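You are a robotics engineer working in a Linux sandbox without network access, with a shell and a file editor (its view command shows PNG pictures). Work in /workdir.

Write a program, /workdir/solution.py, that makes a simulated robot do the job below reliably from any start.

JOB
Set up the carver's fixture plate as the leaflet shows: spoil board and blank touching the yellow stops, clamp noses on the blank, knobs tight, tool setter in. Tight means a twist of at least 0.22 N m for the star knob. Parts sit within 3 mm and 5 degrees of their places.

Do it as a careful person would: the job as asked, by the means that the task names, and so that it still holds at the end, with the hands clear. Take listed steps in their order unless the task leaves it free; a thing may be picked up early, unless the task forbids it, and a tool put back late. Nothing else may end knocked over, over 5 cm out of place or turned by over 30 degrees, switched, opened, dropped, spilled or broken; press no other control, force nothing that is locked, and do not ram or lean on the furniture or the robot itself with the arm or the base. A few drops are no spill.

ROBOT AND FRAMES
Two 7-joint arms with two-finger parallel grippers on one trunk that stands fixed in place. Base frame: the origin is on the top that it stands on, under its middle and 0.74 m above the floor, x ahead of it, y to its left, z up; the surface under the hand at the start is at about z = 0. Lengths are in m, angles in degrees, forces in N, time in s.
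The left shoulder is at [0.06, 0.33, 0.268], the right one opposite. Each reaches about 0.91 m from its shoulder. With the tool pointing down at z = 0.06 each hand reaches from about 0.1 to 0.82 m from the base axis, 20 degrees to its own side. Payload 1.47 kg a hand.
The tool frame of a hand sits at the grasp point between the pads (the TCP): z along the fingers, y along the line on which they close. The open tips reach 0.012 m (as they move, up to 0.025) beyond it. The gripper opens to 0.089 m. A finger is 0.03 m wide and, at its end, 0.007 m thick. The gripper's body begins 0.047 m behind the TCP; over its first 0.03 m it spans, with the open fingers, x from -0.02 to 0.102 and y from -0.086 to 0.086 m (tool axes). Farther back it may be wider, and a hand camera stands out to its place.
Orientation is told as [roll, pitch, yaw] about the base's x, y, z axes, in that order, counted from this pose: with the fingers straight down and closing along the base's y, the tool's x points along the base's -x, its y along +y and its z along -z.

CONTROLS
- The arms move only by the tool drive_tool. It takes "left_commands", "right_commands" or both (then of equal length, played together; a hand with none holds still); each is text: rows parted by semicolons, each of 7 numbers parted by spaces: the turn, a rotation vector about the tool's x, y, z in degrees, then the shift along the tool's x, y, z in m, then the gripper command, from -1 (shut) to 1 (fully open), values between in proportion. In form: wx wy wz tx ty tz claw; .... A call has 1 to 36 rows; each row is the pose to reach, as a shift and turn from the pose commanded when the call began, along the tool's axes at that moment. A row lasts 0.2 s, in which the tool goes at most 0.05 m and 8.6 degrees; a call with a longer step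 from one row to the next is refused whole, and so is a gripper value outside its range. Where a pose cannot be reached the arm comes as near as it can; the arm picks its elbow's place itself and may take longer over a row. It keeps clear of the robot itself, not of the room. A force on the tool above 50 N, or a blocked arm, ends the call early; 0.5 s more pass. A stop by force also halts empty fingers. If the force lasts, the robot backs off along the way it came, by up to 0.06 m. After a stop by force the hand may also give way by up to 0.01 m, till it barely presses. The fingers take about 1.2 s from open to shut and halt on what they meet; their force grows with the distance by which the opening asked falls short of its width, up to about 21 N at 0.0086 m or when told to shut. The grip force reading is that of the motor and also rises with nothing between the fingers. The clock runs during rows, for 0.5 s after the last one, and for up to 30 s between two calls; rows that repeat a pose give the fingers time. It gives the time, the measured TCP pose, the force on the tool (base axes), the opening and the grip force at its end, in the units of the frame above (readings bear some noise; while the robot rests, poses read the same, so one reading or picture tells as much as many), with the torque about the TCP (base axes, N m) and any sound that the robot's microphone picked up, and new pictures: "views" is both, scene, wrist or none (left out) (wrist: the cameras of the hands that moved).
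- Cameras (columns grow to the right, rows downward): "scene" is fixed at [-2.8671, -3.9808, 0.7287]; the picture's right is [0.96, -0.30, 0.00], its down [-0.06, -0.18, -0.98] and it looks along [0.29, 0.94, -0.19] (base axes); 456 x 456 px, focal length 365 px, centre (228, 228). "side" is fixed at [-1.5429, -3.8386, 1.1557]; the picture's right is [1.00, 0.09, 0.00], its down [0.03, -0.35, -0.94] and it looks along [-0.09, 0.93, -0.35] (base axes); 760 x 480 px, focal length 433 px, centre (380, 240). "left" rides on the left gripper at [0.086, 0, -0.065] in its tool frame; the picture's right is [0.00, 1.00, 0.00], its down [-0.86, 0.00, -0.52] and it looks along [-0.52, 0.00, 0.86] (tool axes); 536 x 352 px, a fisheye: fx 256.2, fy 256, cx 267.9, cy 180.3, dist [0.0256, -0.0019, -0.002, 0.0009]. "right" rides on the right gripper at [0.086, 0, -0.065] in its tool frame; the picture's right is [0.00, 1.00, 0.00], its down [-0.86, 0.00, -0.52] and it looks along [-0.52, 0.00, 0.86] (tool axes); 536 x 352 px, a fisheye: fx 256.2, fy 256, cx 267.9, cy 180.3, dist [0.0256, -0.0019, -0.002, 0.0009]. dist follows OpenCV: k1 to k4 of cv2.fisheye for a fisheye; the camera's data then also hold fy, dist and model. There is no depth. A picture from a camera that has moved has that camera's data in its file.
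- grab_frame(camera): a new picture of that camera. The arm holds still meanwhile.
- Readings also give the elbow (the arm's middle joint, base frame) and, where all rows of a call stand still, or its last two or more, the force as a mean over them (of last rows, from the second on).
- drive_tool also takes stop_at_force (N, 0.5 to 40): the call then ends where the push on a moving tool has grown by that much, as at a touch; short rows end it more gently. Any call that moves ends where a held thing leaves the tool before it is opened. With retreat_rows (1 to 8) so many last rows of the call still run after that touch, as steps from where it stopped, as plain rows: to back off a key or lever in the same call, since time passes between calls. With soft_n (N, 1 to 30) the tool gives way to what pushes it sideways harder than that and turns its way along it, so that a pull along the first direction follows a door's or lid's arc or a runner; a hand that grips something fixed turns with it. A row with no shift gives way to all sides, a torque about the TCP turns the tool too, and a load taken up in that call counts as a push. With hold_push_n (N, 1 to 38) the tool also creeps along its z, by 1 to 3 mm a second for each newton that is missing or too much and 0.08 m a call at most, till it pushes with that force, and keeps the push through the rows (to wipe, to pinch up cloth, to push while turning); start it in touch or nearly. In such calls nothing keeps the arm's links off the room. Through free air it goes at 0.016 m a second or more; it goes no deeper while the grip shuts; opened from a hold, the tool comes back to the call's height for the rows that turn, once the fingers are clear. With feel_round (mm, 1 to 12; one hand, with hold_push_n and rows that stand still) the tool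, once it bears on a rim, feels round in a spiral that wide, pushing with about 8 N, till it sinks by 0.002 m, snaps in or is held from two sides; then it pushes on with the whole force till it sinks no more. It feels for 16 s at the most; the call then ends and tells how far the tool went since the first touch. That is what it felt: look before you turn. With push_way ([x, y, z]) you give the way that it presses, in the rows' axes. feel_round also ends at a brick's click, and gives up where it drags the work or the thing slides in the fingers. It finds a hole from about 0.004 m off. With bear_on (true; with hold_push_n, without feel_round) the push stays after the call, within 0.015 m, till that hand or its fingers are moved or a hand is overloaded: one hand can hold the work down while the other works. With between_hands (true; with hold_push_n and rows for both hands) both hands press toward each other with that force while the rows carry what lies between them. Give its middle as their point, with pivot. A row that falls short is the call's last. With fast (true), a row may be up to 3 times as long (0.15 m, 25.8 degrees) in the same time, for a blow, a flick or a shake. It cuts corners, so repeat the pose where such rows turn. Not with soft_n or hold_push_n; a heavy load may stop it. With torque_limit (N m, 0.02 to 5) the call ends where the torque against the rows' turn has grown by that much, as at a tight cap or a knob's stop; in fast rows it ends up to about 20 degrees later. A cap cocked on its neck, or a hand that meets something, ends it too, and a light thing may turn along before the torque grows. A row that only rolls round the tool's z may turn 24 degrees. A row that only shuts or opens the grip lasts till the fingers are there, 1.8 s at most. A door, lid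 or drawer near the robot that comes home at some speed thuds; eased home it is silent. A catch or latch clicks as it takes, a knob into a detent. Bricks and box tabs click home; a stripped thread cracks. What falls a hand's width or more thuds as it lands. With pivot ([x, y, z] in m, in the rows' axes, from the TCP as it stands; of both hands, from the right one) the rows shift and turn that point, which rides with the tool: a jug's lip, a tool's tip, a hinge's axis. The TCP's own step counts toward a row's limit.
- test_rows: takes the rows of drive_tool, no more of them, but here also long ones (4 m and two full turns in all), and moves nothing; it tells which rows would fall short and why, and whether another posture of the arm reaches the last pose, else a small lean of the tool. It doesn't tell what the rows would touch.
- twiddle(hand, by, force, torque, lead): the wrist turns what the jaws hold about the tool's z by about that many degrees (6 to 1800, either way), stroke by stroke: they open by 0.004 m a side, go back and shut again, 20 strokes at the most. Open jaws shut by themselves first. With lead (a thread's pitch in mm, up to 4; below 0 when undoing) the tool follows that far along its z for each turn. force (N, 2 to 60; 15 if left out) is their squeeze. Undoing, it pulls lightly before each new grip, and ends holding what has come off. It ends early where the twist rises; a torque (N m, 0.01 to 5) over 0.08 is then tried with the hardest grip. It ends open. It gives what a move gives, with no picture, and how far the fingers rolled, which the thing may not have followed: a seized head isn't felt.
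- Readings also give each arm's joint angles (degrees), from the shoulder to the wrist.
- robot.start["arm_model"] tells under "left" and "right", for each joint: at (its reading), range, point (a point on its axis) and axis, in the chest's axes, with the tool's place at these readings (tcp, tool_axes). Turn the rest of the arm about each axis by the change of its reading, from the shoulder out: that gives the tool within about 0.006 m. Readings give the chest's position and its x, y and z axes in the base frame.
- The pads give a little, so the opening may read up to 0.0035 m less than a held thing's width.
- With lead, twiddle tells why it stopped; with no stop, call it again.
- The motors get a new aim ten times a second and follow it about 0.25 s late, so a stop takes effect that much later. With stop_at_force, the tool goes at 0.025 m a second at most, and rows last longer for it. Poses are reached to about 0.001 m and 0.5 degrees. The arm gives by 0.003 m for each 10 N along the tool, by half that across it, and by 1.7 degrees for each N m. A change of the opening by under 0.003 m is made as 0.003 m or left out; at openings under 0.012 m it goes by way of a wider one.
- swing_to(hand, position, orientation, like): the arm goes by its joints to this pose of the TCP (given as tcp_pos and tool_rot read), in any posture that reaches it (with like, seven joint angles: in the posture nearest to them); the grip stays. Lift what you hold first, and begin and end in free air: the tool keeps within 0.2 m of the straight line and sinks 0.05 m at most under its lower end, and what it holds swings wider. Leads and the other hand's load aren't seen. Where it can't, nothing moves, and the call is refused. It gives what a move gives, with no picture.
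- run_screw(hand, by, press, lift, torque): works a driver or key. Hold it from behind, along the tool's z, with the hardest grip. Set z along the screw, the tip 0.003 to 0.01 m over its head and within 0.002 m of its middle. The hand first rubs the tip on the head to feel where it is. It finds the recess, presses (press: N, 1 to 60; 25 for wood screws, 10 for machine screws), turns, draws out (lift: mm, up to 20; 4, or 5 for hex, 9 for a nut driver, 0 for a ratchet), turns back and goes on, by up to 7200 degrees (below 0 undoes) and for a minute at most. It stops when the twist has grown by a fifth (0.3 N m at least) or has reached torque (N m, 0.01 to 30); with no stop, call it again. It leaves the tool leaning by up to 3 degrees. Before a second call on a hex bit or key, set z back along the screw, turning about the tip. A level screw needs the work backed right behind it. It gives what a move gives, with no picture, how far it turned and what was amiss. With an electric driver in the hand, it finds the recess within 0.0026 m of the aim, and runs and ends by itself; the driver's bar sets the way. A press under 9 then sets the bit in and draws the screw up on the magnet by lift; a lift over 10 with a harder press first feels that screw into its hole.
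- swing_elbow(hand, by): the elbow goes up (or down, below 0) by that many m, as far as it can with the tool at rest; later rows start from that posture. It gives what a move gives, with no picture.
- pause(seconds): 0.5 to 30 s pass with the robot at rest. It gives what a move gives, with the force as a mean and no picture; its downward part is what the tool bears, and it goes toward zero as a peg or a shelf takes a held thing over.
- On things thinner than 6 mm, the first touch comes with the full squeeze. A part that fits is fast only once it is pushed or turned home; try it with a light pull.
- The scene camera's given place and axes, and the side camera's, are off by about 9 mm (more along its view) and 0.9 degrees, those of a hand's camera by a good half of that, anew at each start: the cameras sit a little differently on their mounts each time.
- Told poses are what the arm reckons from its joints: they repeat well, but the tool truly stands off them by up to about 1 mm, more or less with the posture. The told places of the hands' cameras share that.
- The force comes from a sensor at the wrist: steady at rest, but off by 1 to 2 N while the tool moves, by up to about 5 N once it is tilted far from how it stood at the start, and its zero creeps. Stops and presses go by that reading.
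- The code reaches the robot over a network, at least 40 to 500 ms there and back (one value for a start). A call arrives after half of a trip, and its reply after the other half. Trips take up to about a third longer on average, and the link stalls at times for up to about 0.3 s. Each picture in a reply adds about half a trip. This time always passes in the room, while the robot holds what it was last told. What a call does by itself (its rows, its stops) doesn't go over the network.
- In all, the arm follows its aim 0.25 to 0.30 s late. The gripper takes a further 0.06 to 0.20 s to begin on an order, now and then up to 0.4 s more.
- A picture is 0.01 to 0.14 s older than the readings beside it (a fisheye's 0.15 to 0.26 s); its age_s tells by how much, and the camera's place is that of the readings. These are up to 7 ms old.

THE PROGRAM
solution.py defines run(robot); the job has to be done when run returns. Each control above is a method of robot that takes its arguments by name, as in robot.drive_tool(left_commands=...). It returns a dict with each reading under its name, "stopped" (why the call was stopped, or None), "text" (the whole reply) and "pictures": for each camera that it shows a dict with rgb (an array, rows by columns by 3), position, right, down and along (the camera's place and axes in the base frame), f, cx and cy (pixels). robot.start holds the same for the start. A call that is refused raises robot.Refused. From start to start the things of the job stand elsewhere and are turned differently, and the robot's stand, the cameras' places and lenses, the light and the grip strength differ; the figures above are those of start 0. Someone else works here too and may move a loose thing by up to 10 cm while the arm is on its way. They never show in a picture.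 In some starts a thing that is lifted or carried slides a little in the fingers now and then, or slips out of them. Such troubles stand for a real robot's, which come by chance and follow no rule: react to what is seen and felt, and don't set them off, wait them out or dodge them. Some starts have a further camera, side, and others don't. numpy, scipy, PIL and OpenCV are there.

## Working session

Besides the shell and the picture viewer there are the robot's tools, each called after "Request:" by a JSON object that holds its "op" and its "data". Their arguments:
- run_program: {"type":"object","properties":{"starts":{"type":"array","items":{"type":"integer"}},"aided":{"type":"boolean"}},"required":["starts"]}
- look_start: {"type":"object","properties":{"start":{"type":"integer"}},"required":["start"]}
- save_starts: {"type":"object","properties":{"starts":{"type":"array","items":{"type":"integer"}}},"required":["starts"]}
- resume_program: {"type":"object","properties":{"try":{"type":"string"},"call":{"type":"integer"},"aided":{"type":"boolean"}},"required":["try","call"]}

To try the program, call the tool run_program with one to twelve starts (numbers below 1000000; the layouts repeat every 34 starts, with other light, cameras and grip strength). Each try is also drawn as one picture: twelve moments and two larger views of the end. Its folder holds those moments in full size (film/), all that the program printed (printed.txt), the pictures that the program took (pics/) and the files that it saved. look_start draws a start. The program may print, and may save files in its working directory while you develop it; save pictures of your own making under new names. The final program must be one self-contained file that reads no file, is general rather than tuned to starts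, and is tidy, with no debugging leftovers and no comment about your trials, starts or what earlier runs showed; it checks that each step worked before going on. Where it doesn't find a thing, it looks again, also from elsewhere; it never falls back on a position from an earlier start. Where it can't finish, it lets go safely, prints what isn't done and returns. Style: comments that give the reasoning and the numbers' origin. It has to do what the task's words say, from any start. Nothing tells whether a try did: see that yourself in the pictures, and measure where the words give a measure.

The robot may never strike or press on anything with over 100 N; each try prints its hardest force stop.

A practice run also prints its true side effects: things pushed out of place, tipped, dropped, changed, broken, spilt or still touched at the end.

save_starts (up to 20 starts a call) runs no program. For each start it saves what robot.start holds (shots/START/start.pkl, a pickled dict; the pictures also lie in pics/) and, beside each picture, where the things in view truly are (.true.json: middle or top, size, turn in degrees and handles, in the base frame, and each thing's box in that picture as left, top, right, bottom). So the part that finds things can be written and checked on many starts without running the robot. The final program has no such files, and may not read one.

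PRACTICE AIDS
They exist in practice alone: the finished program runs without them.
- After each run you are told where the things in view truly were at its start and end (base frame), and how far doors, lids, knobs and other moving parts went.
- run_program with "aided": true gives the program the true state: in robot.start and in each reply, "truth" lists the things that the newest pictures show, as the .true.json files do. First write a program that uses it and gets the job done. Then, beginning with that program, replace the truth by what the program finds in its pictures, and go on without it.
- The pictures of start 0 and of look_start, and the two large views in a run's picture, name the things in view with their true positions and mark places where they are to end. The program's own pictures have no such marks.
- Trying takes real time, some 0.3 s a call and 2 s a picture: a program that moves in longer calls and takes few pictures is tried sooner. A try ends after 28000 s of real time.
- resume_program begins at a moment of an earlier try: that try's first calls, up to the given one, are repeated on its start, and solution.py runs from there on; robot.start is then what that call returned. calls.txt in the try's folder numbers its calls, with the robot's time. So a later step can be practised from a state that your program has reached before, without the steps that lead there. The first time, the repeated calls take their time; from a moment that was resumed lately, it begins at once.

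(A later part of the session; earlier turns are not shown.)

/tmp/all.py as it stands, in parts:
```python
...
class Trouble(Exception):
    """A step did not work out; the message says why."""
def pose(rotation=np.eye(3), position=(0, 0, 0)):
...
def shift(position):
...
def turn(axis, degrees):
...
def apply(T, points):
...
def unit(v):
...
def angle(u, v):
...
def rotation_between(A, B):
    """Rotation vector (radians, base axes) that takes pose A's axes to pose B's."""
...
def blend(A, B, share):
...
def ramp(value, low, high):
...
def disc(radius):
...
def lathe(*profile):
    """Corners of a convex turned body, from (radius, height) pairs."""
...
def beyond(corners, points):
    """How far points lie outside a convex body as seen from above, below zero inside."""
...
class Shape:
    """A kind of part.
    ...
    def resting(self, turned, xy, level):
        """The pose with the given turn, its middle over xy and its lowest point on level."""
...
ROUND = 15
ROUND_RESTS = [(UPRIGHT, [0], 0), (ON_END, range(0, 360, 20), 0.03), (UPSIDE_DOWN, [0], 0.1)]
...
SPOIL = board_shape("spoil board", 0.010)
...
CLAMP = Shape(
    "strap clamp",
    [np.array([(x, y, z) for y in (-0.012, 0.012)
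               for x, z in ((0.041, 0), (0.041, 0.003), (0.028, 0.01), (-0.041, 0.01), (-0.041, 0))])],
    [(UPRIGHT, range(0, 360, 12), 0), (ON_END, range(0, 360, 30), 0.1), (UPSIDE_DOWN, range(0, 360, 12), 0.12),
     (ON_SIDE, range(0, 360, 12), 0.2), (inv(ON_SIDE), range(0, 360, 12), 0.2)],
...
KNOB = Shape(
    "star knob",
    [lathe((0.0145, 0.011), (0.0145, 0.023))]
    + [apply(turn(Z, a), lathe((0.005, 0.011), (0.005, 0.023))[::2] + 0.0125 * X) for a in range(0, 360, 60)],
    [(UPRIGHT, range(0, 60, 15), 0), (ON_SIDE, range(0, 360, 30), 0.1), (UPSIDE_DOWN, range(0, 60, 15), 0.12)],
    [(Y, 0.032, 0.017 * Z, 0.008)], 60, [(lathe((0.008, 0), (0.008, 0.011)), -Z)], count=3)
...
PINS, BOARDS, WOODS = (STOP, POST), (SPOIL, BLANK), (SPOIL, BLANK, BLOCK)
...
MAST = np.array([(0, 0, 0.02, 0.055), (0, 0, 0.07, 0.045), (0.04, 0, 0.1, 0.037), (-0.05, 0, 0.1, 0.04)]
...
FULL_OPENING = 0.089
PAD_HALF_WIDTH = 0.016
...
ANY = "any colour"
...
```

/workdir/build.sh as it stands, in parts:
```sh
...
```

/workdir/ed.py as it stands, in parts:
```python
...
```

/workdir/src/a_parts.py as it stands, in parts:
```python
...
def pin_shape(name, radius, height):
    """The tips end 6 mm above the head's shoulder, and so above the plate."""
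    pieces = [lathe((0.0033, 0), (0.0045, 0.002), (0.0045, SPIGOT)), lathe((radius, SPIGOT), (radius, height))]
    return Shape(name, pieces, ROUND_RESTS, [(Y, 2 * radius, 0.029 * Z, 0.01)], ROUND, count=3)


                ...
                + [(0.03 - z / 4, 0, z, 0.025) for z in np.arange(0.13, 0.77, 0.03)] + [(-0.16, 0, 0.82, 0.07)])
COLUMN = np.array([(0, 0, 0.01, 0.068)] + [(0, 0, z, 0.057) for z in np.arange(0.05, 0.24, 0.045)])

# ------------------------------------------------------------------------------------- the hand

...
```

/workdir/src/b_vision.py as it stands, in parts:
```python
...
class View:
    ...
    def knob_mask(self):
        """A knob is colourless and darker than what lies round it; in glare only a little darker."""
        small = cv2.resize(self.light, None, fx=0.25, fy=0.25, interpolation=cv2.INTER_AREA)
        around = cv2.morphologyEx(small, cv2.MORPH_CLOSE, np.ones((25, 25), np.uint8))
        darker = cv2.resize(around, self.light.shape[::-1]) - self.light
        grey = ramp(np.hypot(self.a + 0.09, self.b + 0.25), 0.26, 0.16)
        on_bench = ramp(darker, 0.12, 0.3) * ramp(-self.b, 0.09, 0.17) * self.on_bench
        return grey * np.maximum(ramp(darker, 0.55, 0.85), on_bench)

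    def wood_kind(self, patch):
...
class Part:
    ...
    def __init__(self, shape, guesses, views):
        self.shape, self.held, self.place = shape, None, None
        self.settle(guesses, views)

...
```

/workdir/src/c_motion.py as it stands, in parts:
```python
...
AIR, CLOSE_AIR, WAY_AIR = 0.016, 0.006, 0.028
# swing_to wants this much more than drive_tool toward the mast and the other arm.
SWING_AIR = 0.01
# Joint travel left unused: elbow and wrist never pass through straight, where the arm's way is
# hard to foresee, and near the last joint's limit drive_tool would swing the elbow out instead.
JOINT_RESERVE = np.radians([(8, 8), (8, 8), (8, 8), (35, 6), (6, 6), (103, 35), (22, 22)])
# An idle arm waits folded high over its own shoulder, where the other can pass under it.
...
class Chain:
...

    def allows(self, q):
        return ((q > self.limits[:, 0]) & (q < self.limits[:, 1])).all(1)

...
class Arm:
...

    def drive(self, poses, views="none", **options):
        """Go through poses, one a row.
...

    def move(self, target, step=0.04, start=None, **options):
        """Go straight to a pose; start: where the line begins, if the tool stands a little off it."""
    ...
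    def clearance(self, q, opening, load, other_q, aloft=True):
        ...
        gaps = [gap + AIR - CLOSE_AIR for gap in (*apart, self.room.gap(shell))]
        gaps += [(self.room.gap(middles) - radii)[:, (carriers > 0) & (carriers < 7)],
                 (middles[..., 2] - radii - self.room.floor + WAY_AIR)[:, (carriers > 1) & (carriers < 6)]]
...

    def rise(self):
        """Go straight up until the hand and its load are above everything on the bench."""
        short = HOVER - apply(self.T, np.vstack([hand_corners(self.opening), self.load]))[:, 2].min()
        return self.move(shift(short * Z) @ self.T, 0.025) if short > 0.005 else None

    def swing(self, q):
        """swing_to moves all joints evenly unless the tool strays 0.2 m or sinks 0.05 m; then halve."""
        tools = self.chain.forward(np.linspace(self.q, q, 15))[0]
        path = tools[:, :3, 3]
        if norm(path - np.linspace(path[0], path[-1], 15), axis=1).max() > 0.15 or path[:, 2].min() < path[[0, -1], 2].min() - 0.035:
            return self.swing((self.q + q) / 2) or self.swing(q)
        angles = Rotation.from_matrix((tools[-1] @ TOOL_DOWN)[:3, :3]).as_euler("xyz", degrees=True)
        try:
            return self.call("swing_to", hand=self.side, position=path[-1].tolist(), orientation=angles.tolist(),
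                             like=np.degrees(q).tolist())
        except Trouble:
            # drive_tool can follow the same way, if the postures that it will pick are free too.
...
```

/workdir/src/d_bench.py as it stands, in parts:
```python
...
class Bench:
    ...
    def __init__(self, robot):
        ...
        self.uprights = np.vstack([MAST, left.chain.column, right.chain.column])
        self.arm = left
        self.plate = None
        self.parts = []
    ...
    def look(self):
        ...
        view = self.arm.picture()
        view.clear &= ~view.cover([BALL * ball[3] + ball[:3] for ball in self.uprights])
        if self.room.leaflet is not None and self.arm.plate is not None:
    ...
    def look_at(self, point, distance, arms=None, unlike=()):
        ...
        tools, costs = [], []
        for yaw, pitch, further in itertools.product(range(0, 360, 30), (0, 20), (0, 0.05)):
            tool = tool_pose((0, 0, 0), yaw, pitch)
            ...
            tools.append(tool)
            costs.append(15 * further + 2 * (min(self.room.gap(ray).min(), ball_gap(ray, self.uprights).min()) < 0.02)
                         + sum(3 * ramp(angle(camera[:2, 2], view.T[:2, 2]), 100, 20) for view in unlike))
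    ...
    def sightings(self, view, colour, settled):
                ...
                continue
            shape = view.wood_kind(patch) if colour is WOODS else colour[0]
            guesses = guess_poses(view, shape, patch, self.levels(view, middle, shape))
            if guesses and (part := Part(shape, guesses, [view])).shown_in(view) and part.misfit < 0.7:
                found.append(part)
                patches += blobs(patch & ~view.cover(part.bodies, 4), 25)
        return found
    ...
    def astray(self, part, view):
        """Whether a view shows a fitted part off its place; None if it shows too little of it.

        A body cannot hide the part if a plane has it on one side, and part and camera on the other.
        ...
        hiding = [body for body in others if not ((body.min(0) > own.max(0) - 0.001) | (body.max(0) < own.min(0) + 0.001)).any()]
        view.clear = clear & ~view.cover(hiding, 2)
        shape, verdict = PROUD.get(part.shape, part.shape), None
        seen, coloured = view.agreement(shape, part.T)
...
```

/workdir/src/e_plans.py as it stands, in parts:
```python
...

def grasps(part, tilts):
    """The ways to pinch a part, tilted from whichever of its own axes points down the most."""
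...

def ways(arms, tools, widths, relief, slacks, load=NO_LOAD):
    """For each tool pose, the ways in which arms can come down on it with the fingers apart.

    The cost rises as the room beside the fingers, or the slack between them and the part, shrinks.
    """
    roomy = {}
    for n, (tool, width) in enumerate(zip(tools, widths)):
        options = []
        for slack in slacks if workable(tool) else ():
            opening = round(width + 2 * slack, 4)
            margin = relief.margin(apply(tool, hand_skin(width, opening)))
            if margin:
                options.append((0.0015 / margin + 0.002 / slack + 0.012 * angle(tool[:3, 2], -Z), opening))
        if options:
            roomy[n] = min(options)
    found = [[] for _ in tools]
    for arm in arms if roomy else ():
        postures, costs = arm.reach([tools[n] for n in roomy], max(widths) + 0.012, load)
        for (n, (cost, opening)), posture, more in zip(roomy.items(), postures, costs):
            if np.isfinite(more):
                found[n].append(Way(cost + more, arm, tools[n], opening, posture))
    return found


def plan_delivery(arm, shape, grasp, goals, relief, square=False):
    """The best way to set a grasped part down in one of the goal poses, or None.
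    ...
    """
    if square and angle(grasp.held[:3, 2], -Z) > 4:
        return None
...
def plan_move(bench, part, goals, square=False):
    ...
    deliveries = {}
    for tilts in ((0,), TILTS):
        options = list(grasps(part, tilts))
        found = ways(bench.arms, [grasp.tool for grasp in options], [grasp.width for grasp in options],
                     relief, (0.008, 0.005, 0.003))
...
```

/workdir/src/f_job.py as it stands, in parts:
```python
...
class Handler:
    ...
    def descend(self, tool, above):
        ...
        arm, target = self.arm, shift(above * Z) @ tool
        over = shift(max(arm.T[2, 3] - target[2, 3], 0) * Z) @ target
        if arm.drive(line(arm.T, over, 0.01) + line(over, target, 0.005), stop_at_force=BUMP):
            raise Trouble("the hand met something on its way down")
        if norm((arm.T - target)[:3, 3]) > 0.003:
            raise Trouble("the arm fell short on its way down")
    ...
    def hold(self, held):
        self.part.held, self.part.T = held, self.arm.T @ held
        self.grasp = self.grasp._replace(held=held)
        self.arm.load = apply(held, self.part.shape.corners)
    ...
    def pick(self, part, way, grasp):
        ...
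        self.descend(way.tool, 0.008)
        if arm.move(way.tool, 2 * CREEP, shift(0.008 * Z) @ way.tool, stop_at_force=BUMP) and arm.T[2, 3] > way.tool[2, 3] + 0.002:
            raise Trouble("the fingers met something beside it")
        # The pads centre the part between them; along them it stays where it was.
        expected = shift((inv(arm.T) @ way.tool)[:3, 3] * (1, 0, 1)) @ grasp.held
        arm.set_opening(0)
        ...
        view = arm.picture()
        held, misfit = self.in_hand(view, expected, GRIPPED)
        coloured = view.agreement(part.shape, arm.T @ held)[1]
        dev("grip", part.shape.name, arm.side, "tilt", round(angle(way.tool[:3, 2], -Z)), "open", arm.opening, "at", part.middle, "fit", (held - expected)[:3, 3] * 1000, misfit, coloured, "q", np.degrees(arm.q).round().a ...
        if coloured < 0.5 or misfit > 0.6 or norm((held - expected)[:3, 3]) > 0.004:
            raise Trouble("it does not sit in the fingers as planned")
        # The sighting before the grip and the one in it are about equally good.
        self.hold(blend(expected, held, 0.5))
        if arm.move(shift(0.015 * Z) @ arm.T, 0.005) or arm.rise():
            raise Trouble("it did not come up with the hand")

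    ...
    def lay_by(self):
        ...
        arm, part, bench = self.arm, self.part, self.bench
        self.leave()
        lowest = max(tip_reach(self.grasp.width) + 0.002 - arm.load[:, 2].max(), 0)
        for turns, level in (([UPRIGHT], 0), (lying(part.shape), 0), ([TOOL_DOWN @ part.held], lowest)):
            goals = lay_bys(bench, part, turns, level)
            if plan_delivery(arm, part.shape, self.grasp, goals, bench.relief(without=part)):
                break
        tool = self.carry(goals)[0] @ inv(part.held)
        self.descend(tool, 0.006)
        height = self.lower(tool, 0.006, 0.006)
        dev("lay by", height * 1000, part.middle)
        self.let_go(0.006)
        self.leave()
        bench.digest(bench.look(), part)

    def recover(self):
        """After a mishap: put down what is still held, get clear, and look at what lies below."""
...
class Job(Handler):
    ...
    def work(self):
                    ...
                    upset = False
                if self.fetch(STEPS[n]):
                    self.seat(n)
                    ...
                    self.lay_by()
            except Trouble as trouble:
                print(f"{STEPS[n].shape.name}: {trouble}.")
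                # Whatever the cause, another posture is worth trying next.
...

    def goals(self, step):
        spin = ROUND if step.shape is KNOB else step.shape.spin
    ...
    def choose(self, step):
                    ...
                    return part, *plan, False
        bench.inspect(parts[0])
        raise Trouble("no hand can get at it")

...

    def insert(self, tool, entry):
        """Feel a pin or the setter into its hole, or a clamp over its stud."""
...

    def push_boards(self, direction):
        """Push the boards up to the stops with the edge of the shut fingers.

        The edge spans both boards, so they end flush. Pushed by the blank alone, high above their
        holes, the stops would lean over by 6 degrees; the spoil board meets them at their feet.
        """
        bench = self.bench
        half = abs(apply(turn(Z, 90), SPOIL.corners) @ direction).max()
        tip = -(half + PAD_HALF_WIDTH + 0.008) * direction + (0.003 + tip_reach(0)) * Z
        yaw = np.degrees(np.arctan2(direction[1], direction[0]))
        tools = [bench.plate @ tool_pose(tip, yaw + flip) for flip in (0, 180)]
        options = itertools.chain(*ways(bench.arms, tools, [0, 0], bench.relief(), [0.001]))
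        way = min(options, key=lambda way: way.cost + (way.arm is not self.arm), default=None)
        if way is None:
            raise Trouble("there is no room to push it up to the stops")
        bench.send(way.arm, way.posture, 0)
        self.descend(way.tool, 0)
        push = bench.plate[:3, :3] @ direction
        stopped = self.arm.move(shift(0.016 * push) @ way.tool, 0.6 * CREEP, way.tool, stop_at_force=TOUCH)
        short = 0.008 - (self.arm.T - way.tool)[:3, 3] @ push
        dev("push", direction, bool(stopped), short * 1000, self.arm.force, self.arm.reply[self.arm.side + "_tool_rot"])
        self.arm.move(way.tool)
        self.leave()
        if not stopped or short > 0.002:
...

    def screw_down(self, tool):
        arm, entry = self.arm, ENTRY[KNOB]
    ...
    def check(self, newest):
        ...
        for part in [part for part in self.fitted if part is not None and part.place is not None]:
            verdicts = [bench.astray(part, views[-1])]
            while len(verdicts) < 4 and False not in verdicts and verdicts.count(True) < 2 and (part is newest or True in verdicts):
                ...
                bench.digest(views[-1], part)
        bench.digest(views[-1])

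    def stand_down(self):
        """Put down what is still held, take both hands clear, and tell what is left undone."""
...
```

```bash
cd /workdir && export OMP_NUM_THREADS=1; python3 t33.py 014_start5 knob 0 300 | cut -c1-170; cat > t34.py <<'EOF'
# masks: python3 t34.py run SHAPE calls...
from lib import *
log=load(sys.argv[1]);b,_=bench_of(log);sh=globals()[sys.argv[2]];ims=[]
for i in map(int,sys.argv[3:]):
    v=view_at(b,log,i);b.annotate(v)
    im=v.rgb[...,::-1].copy();im[~v.clear]//=2
    ims+=[np.ascontiguousarray(x[::-1,::-1]) for x in (im,cv2.cvtColor((v.mask(sh)*v.clear*255).astype(np.uint8),cv2.COLOR_GRAY2BGR))]
sheet('v/p.png',ims,2)
EOF
```

```text
25 knob [0.128, 0.056, 0.011] yaw21 l0 m0.62 r0.33 n1
29 knob [0.128, 0.056, 0.011] yaw21 l0 m0.62 r0.33 n1; knob [0.334, -0.181, 0.012] yaw54 l0 m0.45 r0.36 n1
31 knob [0.125, 0.072, 0.011] yaw60 l0 m0.52 r0.43 n1; knob [0.342, -0.182, 0.011] yaw55 l0 m0.13 r0.26 n2; knob [0.202, -0.22, 0.011] yaw66 l0 m0.09 r0.28 n1
140 knob [0.342, -0.182, 0.011] yaw55 l0 m0.13 r0.26 n2; knob [0.202, -0.22, 0.011] yaw66 l0 m0.09 r0.28 n1; knob [0.118, 0.049, 0.012] yaw10 l0 m0.54 r0.33 n1
174 knob [0.342, -0.182, 0.011] yaw55 l0 m0.13 r0.26 n2; knob [0.202, -0.22, 0.011] yaw66 l0 m0.09 r0.28 n1; knob [0.117, 0.049, 0.011] yaw11 l0 m0.56 r0.33 n2
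269 knob [0.342, -0.182, 0.011] yaw55 l0 m0.13 r0.26 n2; knob [0.202, -0.22, 0.011] yaw66 l0 m0.09 r0.28 n1; knob [0.38, 0.222, 0.034] yaw2 l90 m0.53 r0.15 n1
271 knob [0.341, -0.182, 0.012] yaw55 l0 m0.13 r0.17 n3; knob [0.202, -0.22, 0.011] yaw66 l0 m0.27 r0.24 n2
289 knob [0.342, -0.182, 0.012] yaw55 l0 m0.10 r0.17 n3; knob [0.202, -0.22, 0.011] yaw66 l0 m0.27 r0.24 n2
```

```bash
cd /workdir && export OMP_NUM_THREADS=1; python3 t34.py 014_start5 KNOB 25 140 373
```

```text
(no output)
```

View /workdir/v/p.png

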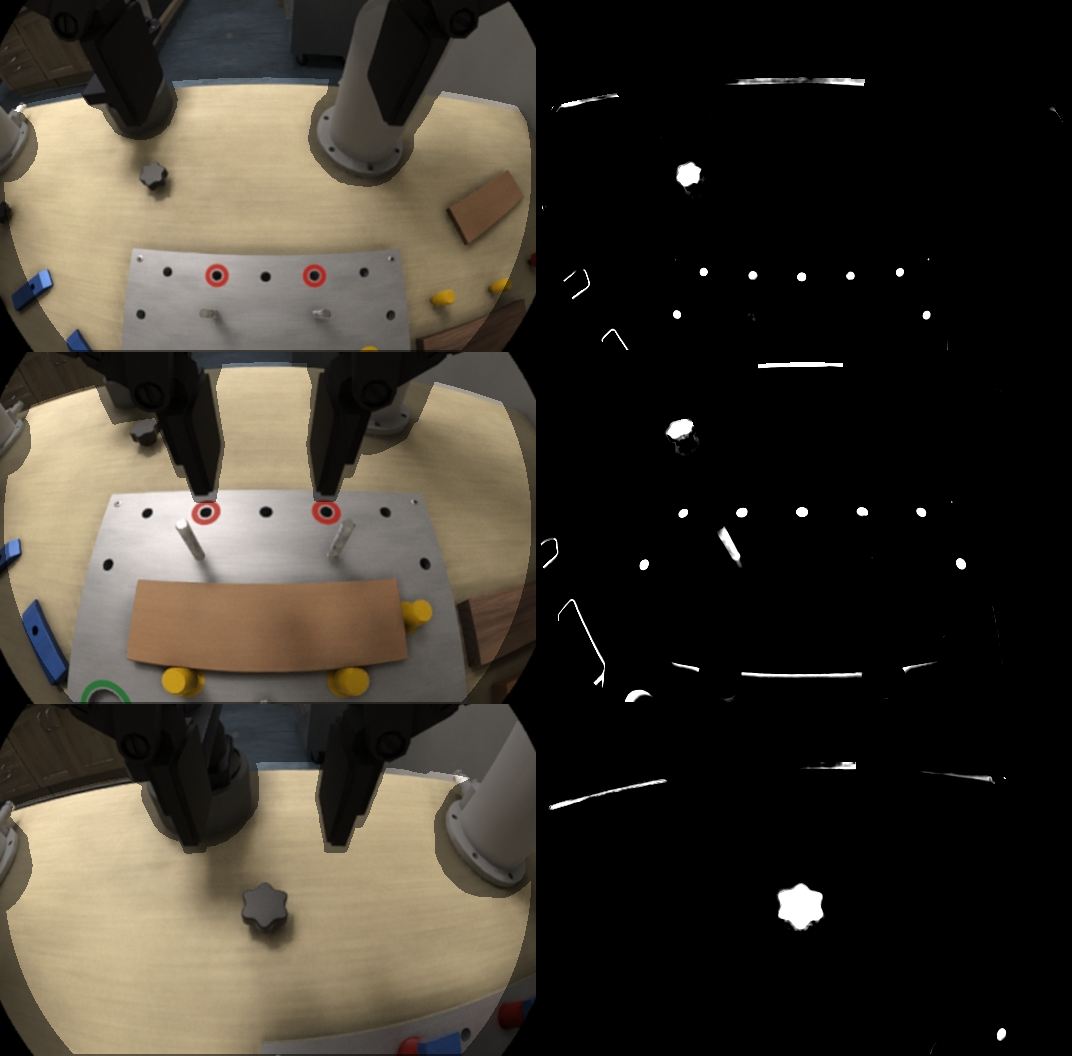

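```bash
cd /workdir && export OMP_NUM_THREADS=1; cat > t35.py <<'EOF'
# knob colour stats + fits with truth, all close views of loose knobs
from lib import *
def darker(v):
    small = cv2.resize(v.light, None, fx=0.25, fy=0.25, interpolation=cv2.INTER_AREA)
    around = cv2.morphologyEx(small, cv2.MORPH_CLOSE, np.ones((25, 25), np.uint8))
    return cv2.resize(around, v.light.shape[::-1]) - v.light
def collect(runs):
    out=[]
    for run in runs:
        log=load(run);b,pics=bench_of(log)
        for i in pics:
            r=log[i][2];ks=[t for t in r.get('truth',[]) if t['name']=='star knob' and t['centre'][2]<.014 and t['tilt']==0]
            if not ks:continue
            v=view_at(b,log,i);b.annotate(v)
            for t in ks:
                T=KNOB.resting(turn(Z,t['yaw']),t['centre'],0)
                if norm(T[:3,3]-v.eye)<.42 and v.agreement(KNOB,T)[0]>.95 and norm(T[:3,3]-v.tool[:3,3])>.04:
                    out.append(dict(run=run,i=i,T=T,pic={**r['pictures'][v.side],'rgb':cv2.imencode('.png',v.rgb)[1].tobytes()},side=v.side,tool=v.tool,mount=b.arm.mount,tint=b.arm.tint,clear=np.packbits(v.clear),on_bench=np.packbits(v.on_bench)))
    return out
def mk(c):
    p={**c['pic'],'rgb':cv2.imdecode(np.frombuffer(c['pic']['rgb'],np.uint8),1)}
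    v=View(p,c['side'],c['tool'],c['mount'],c['tint']);v.clear=np.unpackbits(c['clear'])[:352*536].reshape(352,536)>0;v.on_bench=np.unpackbits(c['on_bench'])[:352*536].reshape(352,536)>0
    return v
if __name__=='__main__':
    if sys.argv[1:]:pickle.dump(collect(sys.argv[1:]),open('knobs.pkl','wb'))
    C=pickle.load(open('knobs.pkl','rb'));by=collections.defaultdict(list)
    for c in C:
        v=mk(c);T=c['T'];d=darker(v)
        body=v.cover([apply(T,p) for p in KNOB.pieces]);top=v.cover([apply(T,p[p[:,2]>.02]) for p in KNOB.pieces],1)
        side=(cv2.erode(body.astype(np.uint8),disc(1))>0)&~top;ring=v.cover([apply(T,p) for p in KNOB.pieces],8)&~v.cover([apply(T,p) for p in KNOB.pieces]+[apply(T,KNOB.marks[0][0])],3)&v.clear
        F,m=fit(KNOB,T,[v])
        row=[m,norm((F-T)[:2,3])*1e3,v.agreement(KNOB,F)[1]]
        row+=[np.median(x[side]) if side.sum()>8 else np.nan for x in (v.a,v.b,d)]+[np.percentile(d[ring],98)]
        by[c['run'],c['side']].append(row)
    for k,r in by.items():
        r=np.array(r);print(*k,len(r),'misfit med/max',np.median(r[:,0]).round(2),r[:,0].max().round(2),'err',np.median(r[:,1]).round(1),r[:,1].max().round(1),'col min',r[:,2].min().round(2),'side a',np.nanpercentile(r[:,3],[0,100]).round(2),'b',np.nanpercentile(r[:,4],[0,100]).round(2),'d',np.nanpercentile(r[:,5],[0,50]).round(1),'shadow',np.percentile(r[:,6],[50,100]).round(1))
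EOF
python3 t35.py 014_start{5,7,1,6,8,9,3,13} 013_start4 2>&1 | grep -v Warn
```

```text
014_start5 left 29 misfit med/max 0.43 0.65 err 0.9 20.5 col min 0.51 side a [-0.    0.03] b [-0.05  0.01] d [1.1 1.8] shadow [1.1 1.4]
014_start7 left 26 misfit med/max 0.3 0.43 err 2.2 4.0 col min 0.5 side a [-0.03 -0.  ] b [-0.07  0.  ] d [1.6 1.9] shadow [1.  1.4]
014_start7 right 22 misfit med/max 0.3 1.0 err 1.4 3.7 col min 0.0 side a [-0.01  0.16] b [-0.07  0.06] d [0.1 1.7] shadow [0.9 1.3]
014_start1 left 15 misfit med/max 0.19 0.52 err 1.0 2.6 col min 0.63 side a [-0.03 -0.02] b [-0.16 -0.04] d [1.3 1.7] shadow [1.2 2. ]
014_start1 right 52 misfit med/max 0.31 1.0 err 1.7 5.0 col min 0.0 side a [-0.03  0.19] b [-0.15  0.08] d [0.2 1.8] shadow [0.9 1.7]
014_start6 left 21 misfit med/max 0.22 0.41 err 1.1 1.7 col min 0.56 side a [-0.04  0.  ] b [-0.1  -0.01] d [1.2 1.8] shadow [0.9 1.2]
014_start6 right 2 misfit med/max 0.49 0.5 err 1.2 1.5 col min 0.68 side a [-0.01 -0.01] b [-0.06 -0.02] d [2.1 2.2] shadow [0.9 1.1]
014_start8 left 12 misfit med/max 0.14 0.33 err 2.4 6.1 col min 0.68 side a [-0.05 -0.03] b [-0.12 -0.07] d [1.5 1.9] shadow [1.  1.2]
014_start8 right 16 misfit med/max 0.26 1.0 err 0.8 2.1 col min 0.0 side a [-0.04  0.18] b [-0.12  0.05] d [0.  1.8] shadow [1.  1.4]
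014_start9 left 20 misfit med/max 0.28 0.39 err 1.6 3.1 col min 0.65 side a [-0.03 -0.01] b [-0.09  0.02] d [1.2 1.8] shadow [0.8 1.2]
014_start9 right 3 misfit med/max 0.41 0.43 err 1.5 1.8 col min 0.61 side a [-0.02 -0.02] b [-0.04 -0.01] d [1.9 1.9] shadow [1.2 1.2]
014_start3 right 5 misfit med/max 0.17 0.25 err 1.1 2.7 col min 0.59 side a [-0.03 -0.01] b [-0.09 -0.04] d [1.  1.7] shadow [0.7 1.2]
014_start3 left 2 misfit med/max 0.29 0.37 err 0.9 1.6 col min 0.69 side a [-0.01 -0.01] b [-0.05 -0.05] d [1.7 2. ] shadow [1.1 1.5]
014_start13 right 122 misfit med/max 0.25 0.44 err 1.7 3.9 col min 0.6 side a [-0.02  0.03] b [-0.11  0.04] d [0.9 1.6] shadow [1.  1.4]
013_start4 left 11 misfit med/max 0.16 0.38 err 1.5 2.8 col min 0.66 side a [-0.03  0.  ] b [-0.08 -0.01] d [0.8 1.5] shadow [0.9 1.5]
013_start4 right 28 misfit med/max 0.31 0.43 err 0.7 1.8 col min 0.63 side a [-0.03 -0.  ] b [-0.09 -0.02] d [1.4 1.9] shadow [1.3 1.6]
```

```bash
cd /workdir && export OMP_NUM_THREADS=1; cat > t36.py <<'EOF'
from t35 import *
import t35
C=pickle.load(open('knobs.pkl','rb'))
V=[mk(c) for c in C]
km=View.knob_mask
def run(name,mask,col=None):
    View.knob_mask=mask;R=[]
    for c,v in zip(C,V):
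        v.masks={};T=c['T'];F,m=fit(KNOB,T,[v])
        if m>.95:continue
        if col:F,m=fit(KNOB,F,[v],searches=(3,3),colour=ANY)
        d=(F-T)[:3,3];u=unit((v.eye-T[:3,3])*(1,1,0))
        R.append([m,norm(d[:2])*1e3,d@u*1e3,v.agreement(KNOB,F)[1],norm(T[:3,3]-v.eye),np.degrees(norm(rotation_between(T,F)))])
    R=np.array(R);n=R[:,4]<.2
    print(name,len(R),'misfit',np.percentile(R[:,0],[50,90,99]).round(2),'err',np.percentile(R[:,1],[50,90,99]).round(1),'close',n.sum(),np.percentile(R[n,1],[50,90,100]).round(1),'bias',R[n,2].mean().round(2),R[n,2].std().round(2),'yaw',np.percentile(R[n,5],[50,90]).round(1),'col',np.percentile(R[:,3],[1,10,50]).round(2))
run('old',km);run('old+any',km,1)
for lo,hi in((1.0,1.3),(1.15,1.45),(1.3,1.6)):
    f=lambda v:np.maximum(km(v),ramp(darker(v),lo,hi)*ramp(np.hypot(v.a+.03,v.b+.08),.2,.12))
    run(f'{lo}',f);run(f'{lo}+any',f,1)
EOF
python3 t36.py
```

```text
Still running in the background as job /tmp/bash_jobs.1000/cb61732c657b (pid 4961).
```

```bash
free -m; cat /tmp/bash_jobs.1000/cb61732c657b/stdout; ps aux --sort=-%mem | head -3 | cut -c1-150
```

```text
               total        used        free      shared  buff/cache   available
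Mem:            3984        3900          84          13          40          84
Swap:              0           0           0
USER       PID %CPU %MEM    VSZ   RSS TTY      STAT START   TIME COMMAND
root         1  0.3  0.3  65960 13564 ?        S<Ll 15:28   0:46 /process_api --firecracker-init --addr 0.0.0.0:2024 --max-ws-buffer-size 32768 --bloc
```

```bash
kill -- -$(cat /tmp/bash_jobs.1000/cb61732c657b/pid); sleep 1; cd /workdir && export OMP_NUM_THREADS=1; sed -i 's/^V=\[mk(c) for c in C\]//; s/for c,v in zip(C,V):/for c,v in zip(C,map(mk,C)):/' t36.py; timeout 500 python3 t36.py
```

```text
old 381 misfit [0.27 0.41 0.56] err [1.5 3.  5.1] close 15 [0.5 1.  1. ] bias 0.17 0.46 yaw [0.6 2.8] col [0.52 0.6  0.71]
old+any 381 misfit [0.09 0.18 0.34] err [1.6 3.3 5.7] close 15 [0.7 1.2 1.5] bias 0.59 0.39 yaw [0.3 0.6] col [0.51 0.6  0.71]
1.0 381 misfit [0.11 0.24 0.39] err [1.6 3.1 4.2] close 15 [0.7 1.2 1.5] bias 0.57 0.39 yaw [0.4 0.7] col [0.67 0.77 0.84]
1.0+any 381 misfit [0.09 0.17 0.3 ] err [1.7 3.2 4.5] close 15 [0.7 1.2 1.5] bias 0.61 0.4 yaw [0.3 0.6] col [0.66 0.77 0.84]
1.15 381 misfit [0.09 0.21 0.37] err [1.5 3.2 4.2] close 15 [0.8 1.1 1.5] bias 0.51 0.45 yaw [0.2 0.9] col [0.65 0.76 0.82]
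1.15+any 381 misfit [0.09 0.17 0.31] err [1.7 3.2 4.5] close 15 [0.7 1.2 1.5] bias 0.6 0.4 yaw [0.3 0.6] col [0.64 0.75 0.82]
1.3 381 misfit [0.09 0.22 0.37] err [1.5 3.2 4.2] close 15 [0.9 1.1 1.5] bias 0.45 0.51 yaw [0.5 0.8] col [0.64 0.74 0.81]
1.3+any 381 misfit [0.09 0.17 0.31] err [1.7 3.2 4.5] close 15 [0.7 1.2 1.5] bias 0.6 0.4 yaw [0.3 0.6] col [0.63 0.74 0.81]
```

```bash
cd /workdir && python3 - <<'EOF'
from ed import *
# knob mask
sub(B,'''        """A knob is colourless and darker than what lies round it; in glare only a little darker."""''',
'''        """A knob is colourless and darker than what lies round it; in glare only a little darker.

        Its sides take the bench's tint, but are 1.7 darker (log units) where shadows are 1.1 at most.
        """''')
sub(B,'''        return grey * np.maximum(ramp(darker, 0.55, 0.85), on_bench)
''','''        side = ramp(darker, 1.15, 1.45) * ramp(np.hypot(self.a + 0.03, self.b + 0.08), 0.2, 0.12)
        return np.maximum(grey * np.maximum(ramp(darker, 0.55, 0.85), on_bench), side)
''')
sub(B,'''        self.shape, self.held, self.place = shape, None, None
''','''        self.shape, self.held, self.place, self.handled = shape, None, None, False
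''')
# sightings
sub(D,'''            shape = view.wood_kind(patch) if colour is WOODS else colour[0]
            guesses = guess_poses(view, shape, patch, self.levels(view, middle, shape))
            if guesses and (part := Part(shape, guesses, [view])).shown_in(view) and part.misfit < 0.7:
                found.append(part)
''','''            # Wood is told by its tint against the bench, unless the hand has just put it there.
            known = [part.shape for part in self.parts if part.shape in colour and part.handled and part not in settled
                     and beyond(np.vstack(part.bodies), view.ground(middle, part.middle[2])) < 0]
            shape = colour[0] if colour is not WOODS else known[0] if known else view.wood_kind(patch)
            guesses = guess_poses(view, shape, patch, self.levels(view, middle, shape))
            part = Part(shape, guesses, [view]) if guesses else None
            # The plate's holes and the shade under the clamps can pass for parts, but only roughly.
            if part and part.shown_in(view) and part.misfit < (0.4 if self.on_plate(part.middle) else 0.7):
                found.append(part)
''')
sub(F,'''        self.part.held, self.part.T = held, self.arm.T @ held
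''','''        self.part.held, self.part.T, self.part.handled = held, self.arm.T @ held, True
''')
# guard
sub(A,'''for z in np.arange(0.05, 0.24, 0.045)])
''','''for z in np.arange(0.05, 0.24, 0.045)])
COLUMN_BODIES = [lathe((0.066, 0), (0.066, 0.014)), lathe((0.052, 0), (0.052, 0.3))]
''')
sub(D,'''        self.arm = left
''','''        self.screens = [BALL * ball[3] + ball[:3] for ball in MAST]
        self.screens += [body + arm.chain.shoulder * (1, 1, 0) for body in COLUMN_BODIES for arm in self.arms]
        self.arm = left
''')
sub(D,'view.cover([BALL * ball[3] + ball[:3] for ball in self.uprights])','view.cover(self.screens)')
sub(C,'''    def allows(self, q):''','''    def guard_gap(self, points):
        """How far points lie outside the zone round this arm's column that the robot keeps its hands out of.

        By test_rows it is 0.068 m in radius, and set forward by 17 mm at the foot and 7 mm higher up.
        """
        x, y, z = np.moveaxis(points - self.shoulder * (1, 1, 0), -1, 0)
        return np.hypot(x - np.where(z < 0.095, 0.017, 0.007), y) - 0.068 + np.maximum(z - 0.19, 0)

    def allows(self, q):''')
sub(C,'''        gaps += [(self.room.gap(middles)''','''        gaps += [arm.chain.guard_gap(shell[:, :len(shell[0]) - len(load)]) + AIR - GUARD_AIR for arm in (self, self.other)]
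        gaps += [(self.room.gap(middles)''')
sub(C,'''# swing_to wants this much more than drive_tool toward the mast and the other arm.
SWING_AIR = 0.01
''','''# swing_to wants this much more than drive_tool toward the mast and the other arm.
SWING_AIR = 0.01
# The robot's own guard zones have their margin built in; rows may still land 1 mm off.
GUARD_AIR = 0.002
''')
# shallow pinches
between(E,'def grasps(part, tilts):','def ways(','''def grasps(part, tilts, shallow):
    """The ways to pinch a part, tilted from whichever of its own axes points down the most.

    shallow: with the pads' leading edge only just past it, for a part that stands close to something.
    """
    shape, T = part.shape, part.T
    if shape.spin < 180 and 8 < part.lean < 172:
        T = T @ turn(Z, np.degrees(np.arctan2(T[2, 1], T[2, 0])))
    floor = apply(T, shape.corners)[:, 2].min()
    spins = range(0, 180, shape.spin) if abs(T[2, 2]) > 0.85 else [0]
    for spin, (axis, width, point, depth), sign, tilt in itertools.product(spins, shape.pinches, (1, -1), tilts):
        frame = T @ turn(Z, spin)
        down = min((side * other for other in (X, Y, Z) if other @ axis == 0 for side in (1, -1)),
                   key=lambda direction: frame[2, :3] @ direction)
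        across = np.cross(sign * axis, down)
        hand = pose(np.c_[across, sign * axis, down]) @ turn(Y, tilt)
        if not workable(frame @ hand):
            continue
        # The pads' lowest corner stays 1.5 mm above the floor; the point to hold lies midway across them.
        pad = apply(hand, PAD + tip_reach(width) * Z)
        lowest, room = (pad @ down).max(), apply(frame, point)[2] - floor - 0.0015
        for lead in [side * across for side in (1, -1) if side * tilt >= 0] if shallow else [0 * across]:
            leading = pad[pad @ lead > (pad @ lead).max() - 0.0002]
            level = lowest - np.clip(max(depth, lowest - (leading @ down).max()), 0.0005, max(room, 0.0005))
            section = pad[abs(pad @ down - level) < 0.001]
            spot = section.mean(0)
            spot += lead * max(((section - spot) @ lead).max() - max(0.006, 0.35 * width), 0)
            hand[:3, 3] = point - spot - (level - spot @ down) * down
            inside, body = apply(inv(hand), shape.skin)[:, None], hand_boxes(width)[8:]
            if not ((inside > body[:, 0] - 0.005) & (inside < body[:, 1] + 0.005)).all(2).any():
                yield Grasp(frame @ hand, inv(hand), width)


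''')
sub(E,'''    for tilts in ((0,), TILTS):
        options = list(grasps(part, tilts))
''','''    for tilts, shallow in (((0,), False), (TILTS, False), ((0, *TILTS), True)):
        options = list(grasps(part, tilts, shallow))
''')
sub(E,'''    if square and angle(grasp.held[:3, 2], -Z) > 4:''','''    if square and (angle(grasp.held[:3, 2], -Z) > 4 or norm(grasp.held[:2, 3]) > 0.0025):''')
sub(A,'''    """The tips end 6 mm above the head's shoulder, and so above the plate."""
''','''    """The tips end 6 mm above the head's shoulder, and so above the plate; lying, it can also be held endwise."""
''')
sub(A,'''    return Shape(name, pieces, ROUND_RESTS, [(Y, 2 * radius, 0.029 * Z, 0.01)], ROUND, count=3)''',
'''    pinches = [(Y, 2 * radius, 0.029 * Z, 0.01), (Z, height, height / 2 * Z, 0.006)]
    return Shape(name, pieces, ROUND_RESTS, pinches, ROUND, count=3)''')
EOF
grep -n "max(widths)" src/e_plans.py
```

```text
69:        postures, costs = arm.reach([tools[n] for n in roomy], max(widths) + 0.012, load)
```

```bash
cd /workdir && python3 - <<'EOF'
from ed import *
between(E,'def ways(','def plan_delivery(','''def ways(arms, tools, widths, relief, slacks, load=NO_LOAD):
    """For each tool pose, the ways in which arms can come down on it with the fingers apart.

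    The cost rises as the room beside the fingers, or the slack between them and the part, shrinks.
    """
    roomy = collections.defaultdict(dict)
    for n, (tool, width) in enumerate(zip(tools, widths)):
        options = []
        for slack in slacks if workable(tool) else ():
            opening = round(width + 2 * slack, 4)
            margin = relief.margin(apply(tool, hand_skin(width, opening)))
            if margin:
                options.append((0.0015 / margin + 0.002 / slack + 0.012 * angle(tool[:3, 2], -Z), opening))
        if options:
            roomy[min(options)[1]][n] = min(options)[0]
    found = [[] for _ in tools]
    for arm, (opening, costs) in itertools.product(arms, roomy.items()):
        for n, posture, more in zip(costs, *arm.reach([tools[n] for n in costs], opening, load)):
            if np.isfinite(more):
                found[n].append(Way(costs[n] + more, arm, tools[n], opening, posture))
    return found


''')
s=open('src/e_plans.py').read()
s+='''

def pushers(point, direction):
    """The two tool poses in which the fingers' edges face a direction and their tips' corner is at a point."""
    yaw = np.degrees(np.arctan2(direction[1], direction[0]))
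    return [tool_pose(point - PAD_HALF_WIDTH * direction + tip_reach(0) * Z, yaw + flip) for flip in (0, 180)]


def plan_shove(bench, part):
    """For a flat part with no room for a finger beside it: (way, move) that pushes it lengthwise into the open.

    The fingers stand apart, so that their two edges keep it from turning.
    """
    others, everything = bench.relief(without=part), bench.relief()
    length, width, _ = np.ptp(part.shape.corners, axis=0)
    opening = round(width / 4, 3)
    for distance, sign in itertools.product((0.03, 0.06, 0.09, 0.12), (1, -1)):
        direction = unit(sign * part.T[:3, 0] * (1, 1, 0))
        path = [shift(share * distance * direction) for share in np.linspace(0, 1, 7)]
        swept = np.vstack([apply(move @ part.T, part.shape.skin) for move in path])
        tools = [path[-1] @ grasp.tool for grasp in grasps(part, (0,), False)]
        if (others.height[others.cells(swept)].any() or bench.room.gap(swept).min() < 0.01 or swept[:, 0].min() < 0.03
                or ball_gap(swept, bench.uprights).min() < 0.002
                or not any(ways(bench.arms, tools, [width] * len(tools), others, [0.005]))):
            continue
        tools = pushers(part.T[:3, 3] - (length / 2 + 0.006) * direction + 0.002 * Z, direction)
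        for way in sorted(itertools.chain(*ways(bench.arms, tools, [opening] * 2, everything, [0.001])), key=lambda way: way.cost):
            if all(ways([way.arm], [move @ way.tool for move in path], [opening] * len(path), others, [0.001])):
                return way, (distance + 0.006) * direction
    return None
'''
open('src/e_plans.py','w').write(s)

# ---- motion: rows text, test_rows, rise
between(C,'    def drive(self, poses','    def move(self','''    def rows(self, poses):
        """Rows count from the measured pose, so the servo's steady error cancels out."""
        steps = [inv(self.T) @ T for T in poses]
        rows = [(*Rotation.from_matrix(step[:3, :3]).as_rotvec(degrees=True), *step[:3, 3], 2 * self.aim / FULL_OPENING - 1)
                for step in steps]
        return {self.side + "_commands": "; ".join(" ".join(f"{value:.5f}" for value in row) for row in rows)}

    def can_drive(self, poses):
        return "fall short" not in self.robot.test_rows(**self.rows(poses))["text"]

    def drive(self, poses, views="none", **options):
        """Go through poses, one a row."""
        for first in range(0, len(poses), 36):
            stopped = self.call("drive_tool", **self.rows(poses[first:first + 36]), views=views, **options)
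            if stopped:
                return stopped
        return None

''')
between(C,'    def rise(self)','    def swing(self','''    def rise(self):
        """Go straight up until the hand and its load are above everything on the bench.

        If the robot's guard holds it down, it first backs out the way the fingers point.
        """
        for back in (0, 0.008, 0.016, 0.016):
            short = HOVER - apply(self.T, np.vstack([hand_corners(self.opening), self.load]))[:, 2].min()
            if short < 0.008:
                return None
            start = self.T @ shift(-back * Z)
            stopped = self.drive([start] * bool(back) + line(start, shift(short * Z) @ start, 0.025))
            if stopped:
                return stopped
        return "it cannot rise"

''')
# ---- handler
sub(F,'''        over = shift(max(arm.T[2, 3] - target[2, 3], 0) * Z) @ target
''','''        over = shift(max(arm.T[2, 3] - target[2, 3], 0) * Z) @ target
        if not arm.can_drive([over, tool, over]):
            raise Trouble("the arm cannot come straight down there")
''')
between(F,'''        if arm.move(way.tool, 2 * CREEP''','''        # The pads centre''','''        arm.move(way.tool, 2 * CREEP, shift(0.008 * Z) @ way.tool, stop_at_force=BUMP)
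        if arm.T[2, 3] > way.tool[2, 3] + 0.0025:
            raise Trouble("the fingers met something beside it")
''')
between(F,'''        held, misfit = self.in_hand(view, expected, GRIPPED)''','''        if arm.move(shift(0.015 * Z)''','''        held, misfit = self.in_hand(view, expected, GRIPPED)
        elsewhere = min(self.in_hand(view, shift(x * X) @ expected, GRIPPED)[1] for x in (-0.012, -0.006, 0.006, 0.012))
        coloured = view.agreement(part.shape, arm.T @ held)[1]
        dev("grip", part.shape.name, arm.side, "tilt", round(angle(way.tool[:3, 2], -Z)), "open", arm.opening, "at", part.middle, "fit", (held - expected)[:3, 3] * 1000, misfit, elsewhere, coloured, "q", np.degrees(arm.q).round().astype(int).tolist())
        if coloured < 0.3 or elsewhere < misfit - 0.12 or norm((held - expected)[:3, 3]) > 0.005:
            raise Trouble("it does not sit in the fingers as planned")
        # The sighting before the grip and the one in it are about equally good.
        self.hold(blend(expected, held, 0.5 * (misfit < 0.5)))
''')
sub(F,'''    def recover(self):''','''    def push(self, way, move, step):
        """Come down beside something and push it along; tells how far the hand got if it met a stop."""
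        self.bench.send(way.arm, way.posture, way.opening)
        self.descend(way.tool, 0)
        stopped = self.arm.move(shift(move) @ way.tool, step, way.tool, stop_at_force=TOUCH)
        gone = (self.arm.T - way.tool)[:3, 3] @ unit(move)
        self.arm.move(shift(-0.006 * unit(move)) @ self.arm.T)
        self.leave()
        return gone if stopped else None

    def recover(self):''')
between(F,'    def push_boards(self','    def screw_down(','''    def push_boards(self, direction):
        """Push the boards up to the stops with the edge of the shut fingers.

        The edge spans both boards, so they end flush. Pushed by the blank alone, high above their
        holes, the stops would lean over by 6 degrees; the spoil board meets them at their feet.
        """
        bench = self.bench
        home = apply(STEPS[3].place, SPOIL.corners) @ direction
        now = [apply(inv(bench.plate) @ part.T, part.shape.corners) @ direction for part in bench.parts
               if part.shape in BOARDS and bench.on_plate(part.middle)]
        gap = home.min() - np.min([home, *now]) + 0.006
        tools = [bench.plate @ tool for tool in pushers((home.min() - gap) * direction + 0.003 * Z, direction)]
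        options = itertools.chain(*ways(bench.arms, tools, [0, 0], bench.relief(), [0]))
        way = min(options, key=lambda way: way.cost + (way.arm is not self.arm), default=None)
        if way is None:
            raise Trouble("there is no room to push it up to the stops")
        # Arm and stops give by 2 mm before the push is felt.
        gone = self.push(way, (gap + 0.008) * bench.plate[:3, :3] @ direction, 0.6 * CREEP)
        dev("push", direction, gone and (gap - gone) * 1000, gap * 1000)
        if gone is None or gone < gap - 0.001:
            raise Trouble("it does not meet the stops")

''')
sub(E,'0.002 / slack +','0.002 / max(slack, 0.001) +')
sub(E,'everything, [0.001]','everything, [0]')
sub(E,'others, [0.001]','others, [0]')
between(F,'''        self.leave()
        if part.shape in BOARDS:
            for direction''','''    def insert(''','''        self.leave()
        self.finish(n)

    def finish(self, n):
        """Push a board home (along, then across once more, as it may have turned), and check the step."""
        part, place = self.part, STEPS[n].place
        if part.shape in BOARDS:
            for direction in (X, Y, X):
                self.push_boards(direction)
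        self.fitted[n], part.place, part.T = part, place, self.bench.plate @ place
        self.check(part)

''')
between(F,'''                if self.fetch(STEPS[n]):''','''            except Trouble as trouble:
                print(f"{STEPS''','''                self.attempt(n, tries[n] % 3 == 0)
''')
sub(F,'''    def goals(self, step):''','''    def attempt(self, n, afresh):
        """A board that lies nearly in its place is only pushed home, unless that has failed twice."""
        step = STEPS[n]
        for part in self.bench.loose(step.shape) if step.shape in BOARDS and not afresh else ():
            off = cdist(apply(part.T, step.shape.corners), apply(self.bench.plate @ step.place, step.shape.corners))
            if off.min(1).max() < 0.012:
                self.part = part
                return self.finish(n)
        return self.seat(n) if self.fetch(step) else self.lay_by()

    def goals(self, step):''')
sub(F,'''        bench.inspect(parts[0])
        raise Trouble("no hand can get at it")''','''        self.part = parts[0]
        shove = self.part.certain and self.part.lean < 3 and step.shape in (*BOARDS, CLAMP) and plan_shove(bench, self.part)
        if shove:
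            dev("shove", self.part.middle, shove[1])
            self.push(*shove, 0.004)
            self.part.T, self.part.views = shift(shove[1]) @ self.part.T, []
        bench.inspect(self.part)
        raise Trouble("it had to be pushed into the open" if shove else "no hand can get at it")''')
# astray returns pose
sub(D,'''        """Whether a view shows a fitted part off its place; None if it shows too little of it.
''','''        """Whether a view shows a fitted part off its place (None if it shows too little), and its pose there.
''')
sub(D,'shape, verdict = PROUD.get(part.shape, part.shape), None','shape, verdict, T = PROUD.get(part.shape, part.shape), None, part.T')
sub(D,'''        view.clear = clear
        return verdict''','''        view.clear = clear
        return verdict, T''')
between(F,'''            verdicts = [bench.astray(part, views[-1])]''','''        bench.digest(views[-1])

''','''            verdict, T = bench.astray(part, views[-1])
            verdicts = [verdict]
            while len(verdicts) < 4 and False not in verdicts and verdicts.count(True) < 2 and (part is newest or True in verdicts):
                views.append(bench.look_at(part.middle, 0.2, unlike=views[-2:]))
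                verdict, T = bench.astray(part, views[-1])
                verdicts.append(verdict)
            if verdicts.count(True) >= 2:
                print(f"The {part.shape.name} is not in its place.")
                part.place, part.T = None, T
''')
sub(D,'itertools.product(range(0, 360, 30), (0, 20), (0, 0.05))','itertools.product(range(0, 360, 30), (0, 20, -20), (0, 0.05, 0.12))')
sub(D,'costs.append(15 * further + 2 *','costs.append(15 * further + 0.5 * (pitch < 0) + 2 *')
EOF
./build.sh; export OMP_NUM_THREADS=1; (python3 t10.py $(seq 0 16) > /tmp/a.txt 2>&1 &  python3 t10.py $(seq 17 33) > /tmp/b.txt 2>&1; wait); cat /tmp/a.txt /tmp/b.txt
```

```text
2134 solution.py
0 stoL stoL15 stoL> stoL> stoL> stoL> boaR15 blaL posL posL posR30> posR claR claR claR30 knoR knoR knoR30> knoR setR15 11s
1 stoR stoR stoR15> stoR60> stoR boaR15 blaL posL posL30 posL claR claR30 claR knoR knoR knoR30> knoR setR 7s
2 stoL stoL blaL>(2.5) stoL> stoL30> stoL boaL15 blaL posL posR15 posR claR claR claR knoR knoR knoR15> knoR setR15 7s
3 stoL30 stoL stoR posR> boaR15 blaL posL posL posL claR claR claR30 knoR knoR knoL setL 4s
4 stoL stoL stoL boaR blaL posL posL posL claR claR claR knoL knoR knoR30> knoR setR15 4s
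5 stoL15 stoL stoL boaL15 blaL posL posL15 posL claL claL claL knoL knoL knoL setL 3s
6 stoL30 stoL stoL boaL15 blaL posL posL15 posL claR claR claR knoR knoR knoR setR 3s
7 stoL30 stoL stoL boaR15 blaR posL posL posL claR claR30 claR15 knoR knoR knoL setL15 4s
8 stoL30 stoL stoL boaL15 posL> !!blank[0.38 0.28]l0 posL posR posL30> posL claR60(2.2) claR claR knoR knoR knoR30> knoR setR 6s
9 stoL stoR stoL boaR blaL posL posR posL30> posL claL(2.8) claL claL knoR knoR knoR15> knoR setR 8s
10 stoL stoL stoL30> stoL boaR15 blaR posR posR posL claR claR knoR> !!strap clamp[ 0.57 -0.42]l0 knoR knoR knoR15> knoR setR30 13s
11 stoL30 stoL stoL30 boaL30(2.3) blaL posL posL posL claL claL claL knoL knoL knoL15> knoL setL 6s
12 stoL stoL stoL boaL15 blaL posR posR15 posL30> posL30> posR claL15 claL claL knoL knoR30> knoR !!star knob[ 0.22 -0.16]l0 setL 7s
13 stoL stoR stoL boaL30(2.1) blaL posL15 posL posL claL claR !!strap clamp[ 0.16 -0.25]l0 knoR knoR knoR setR 4s
14 stoL stoL stoL boaR45(2.1) blaR posL posL posR30> posR15 claR claR claL knoR knoL knoL setR 4s
15 stoL stoL stoL30 boaL15 blaL posR15 posR posL claR45(2.0) claR claR knoR knoR knoR setR 4s
16 stoL stoL stoL boaR blaL posR posR posR30>(2.1) posR claR claR claR knoL knoR knoR setR30 4s
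17 stoL15 stoL stoL boaR blaL posL30 posL posL claL claR claR15 knoR knoR knoR setR 5s
18 stoL stoR15 stoR15 boaR blaR posL posL posL> posL> posL> posL> claR30 claR claR knoR knoR knoR30> knoR !!tool setter[ 0.2  -0.25]l0 12s
19 stoL15 stoL stoL boaL blaL posL posL posL30> posL claL claL setL 5s
20 stoL stoL stoL boaR blaL posL15 posL30 posL claR claR claR knoR knoR knoR30> knoR setR 5s
21 stoL stoL stoL30> stoL boaR blaR posR15 posR posL claL claR15 claR knoR knoL knoL setR 4s
22 stoR stoR stoL boaR blaL posL posL posL claL claL claR knoL knoR knoR setR 2s
23 stoR stoR stoR15 posR19> boaL15 blaL posL posL posL claL claL30 claR15 knoR knoL knoR setR 4s
24 stoL stoR stoR !!spoil board[0.18 0.35]l0 blaL posL posL posL30> posL claR claR claR knoR knoR knoL setL 4s
25 stoR stoR15 stoR boaR blaL posL posL !!red heel post[0.43 0.22]l90 claL claL claL knoR knoR knoR setR 3s
26 stoR stoL stoL30> stoL posL19> boaL blaL posL posL15 posL30> posL> posL> posL> claR claR claR knoL knoR knoR setR 12s
27 stoL stoR stoR30>(2.7) stoL> stoL30> stoL posR> !!spoil board[0.07 0.2 ]l0 blaR posR posR posL claL claR claL knoR knoL knoR setR 7s
28 stoL15 stoR stoL posR19> boaR blaL posR15 posR posR claR45(2.2) claR claR knoR knoR knoR 5s
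29 stoL stoL stoL boaR blaL posL posL posL claR claR claR knoR knoL knoL30> knoR setL 4s
30 stoL stoL stoL boaL15 blaL posR posR posL30> posL15 claR claR claR knoR knoR knoR setR 4s
31 stoL30 stoL stoL boaL15 blaL posL posL15 posL> posL60> posL claL30 claL claL45>(2.0) claL knoL knoL knoL setL 8s
32 stoL stoL stoL boaL15 blaL posL posL15> posL30> posL15 posL30> posL30> posL claL claL claR knoR knoR knoL30> knoL setL 10s
33 stoL stoL stoL> stoL30> stoL boaL15 blaL posL posL posR claR claR claR knoL knoL knoL setL 4s
```

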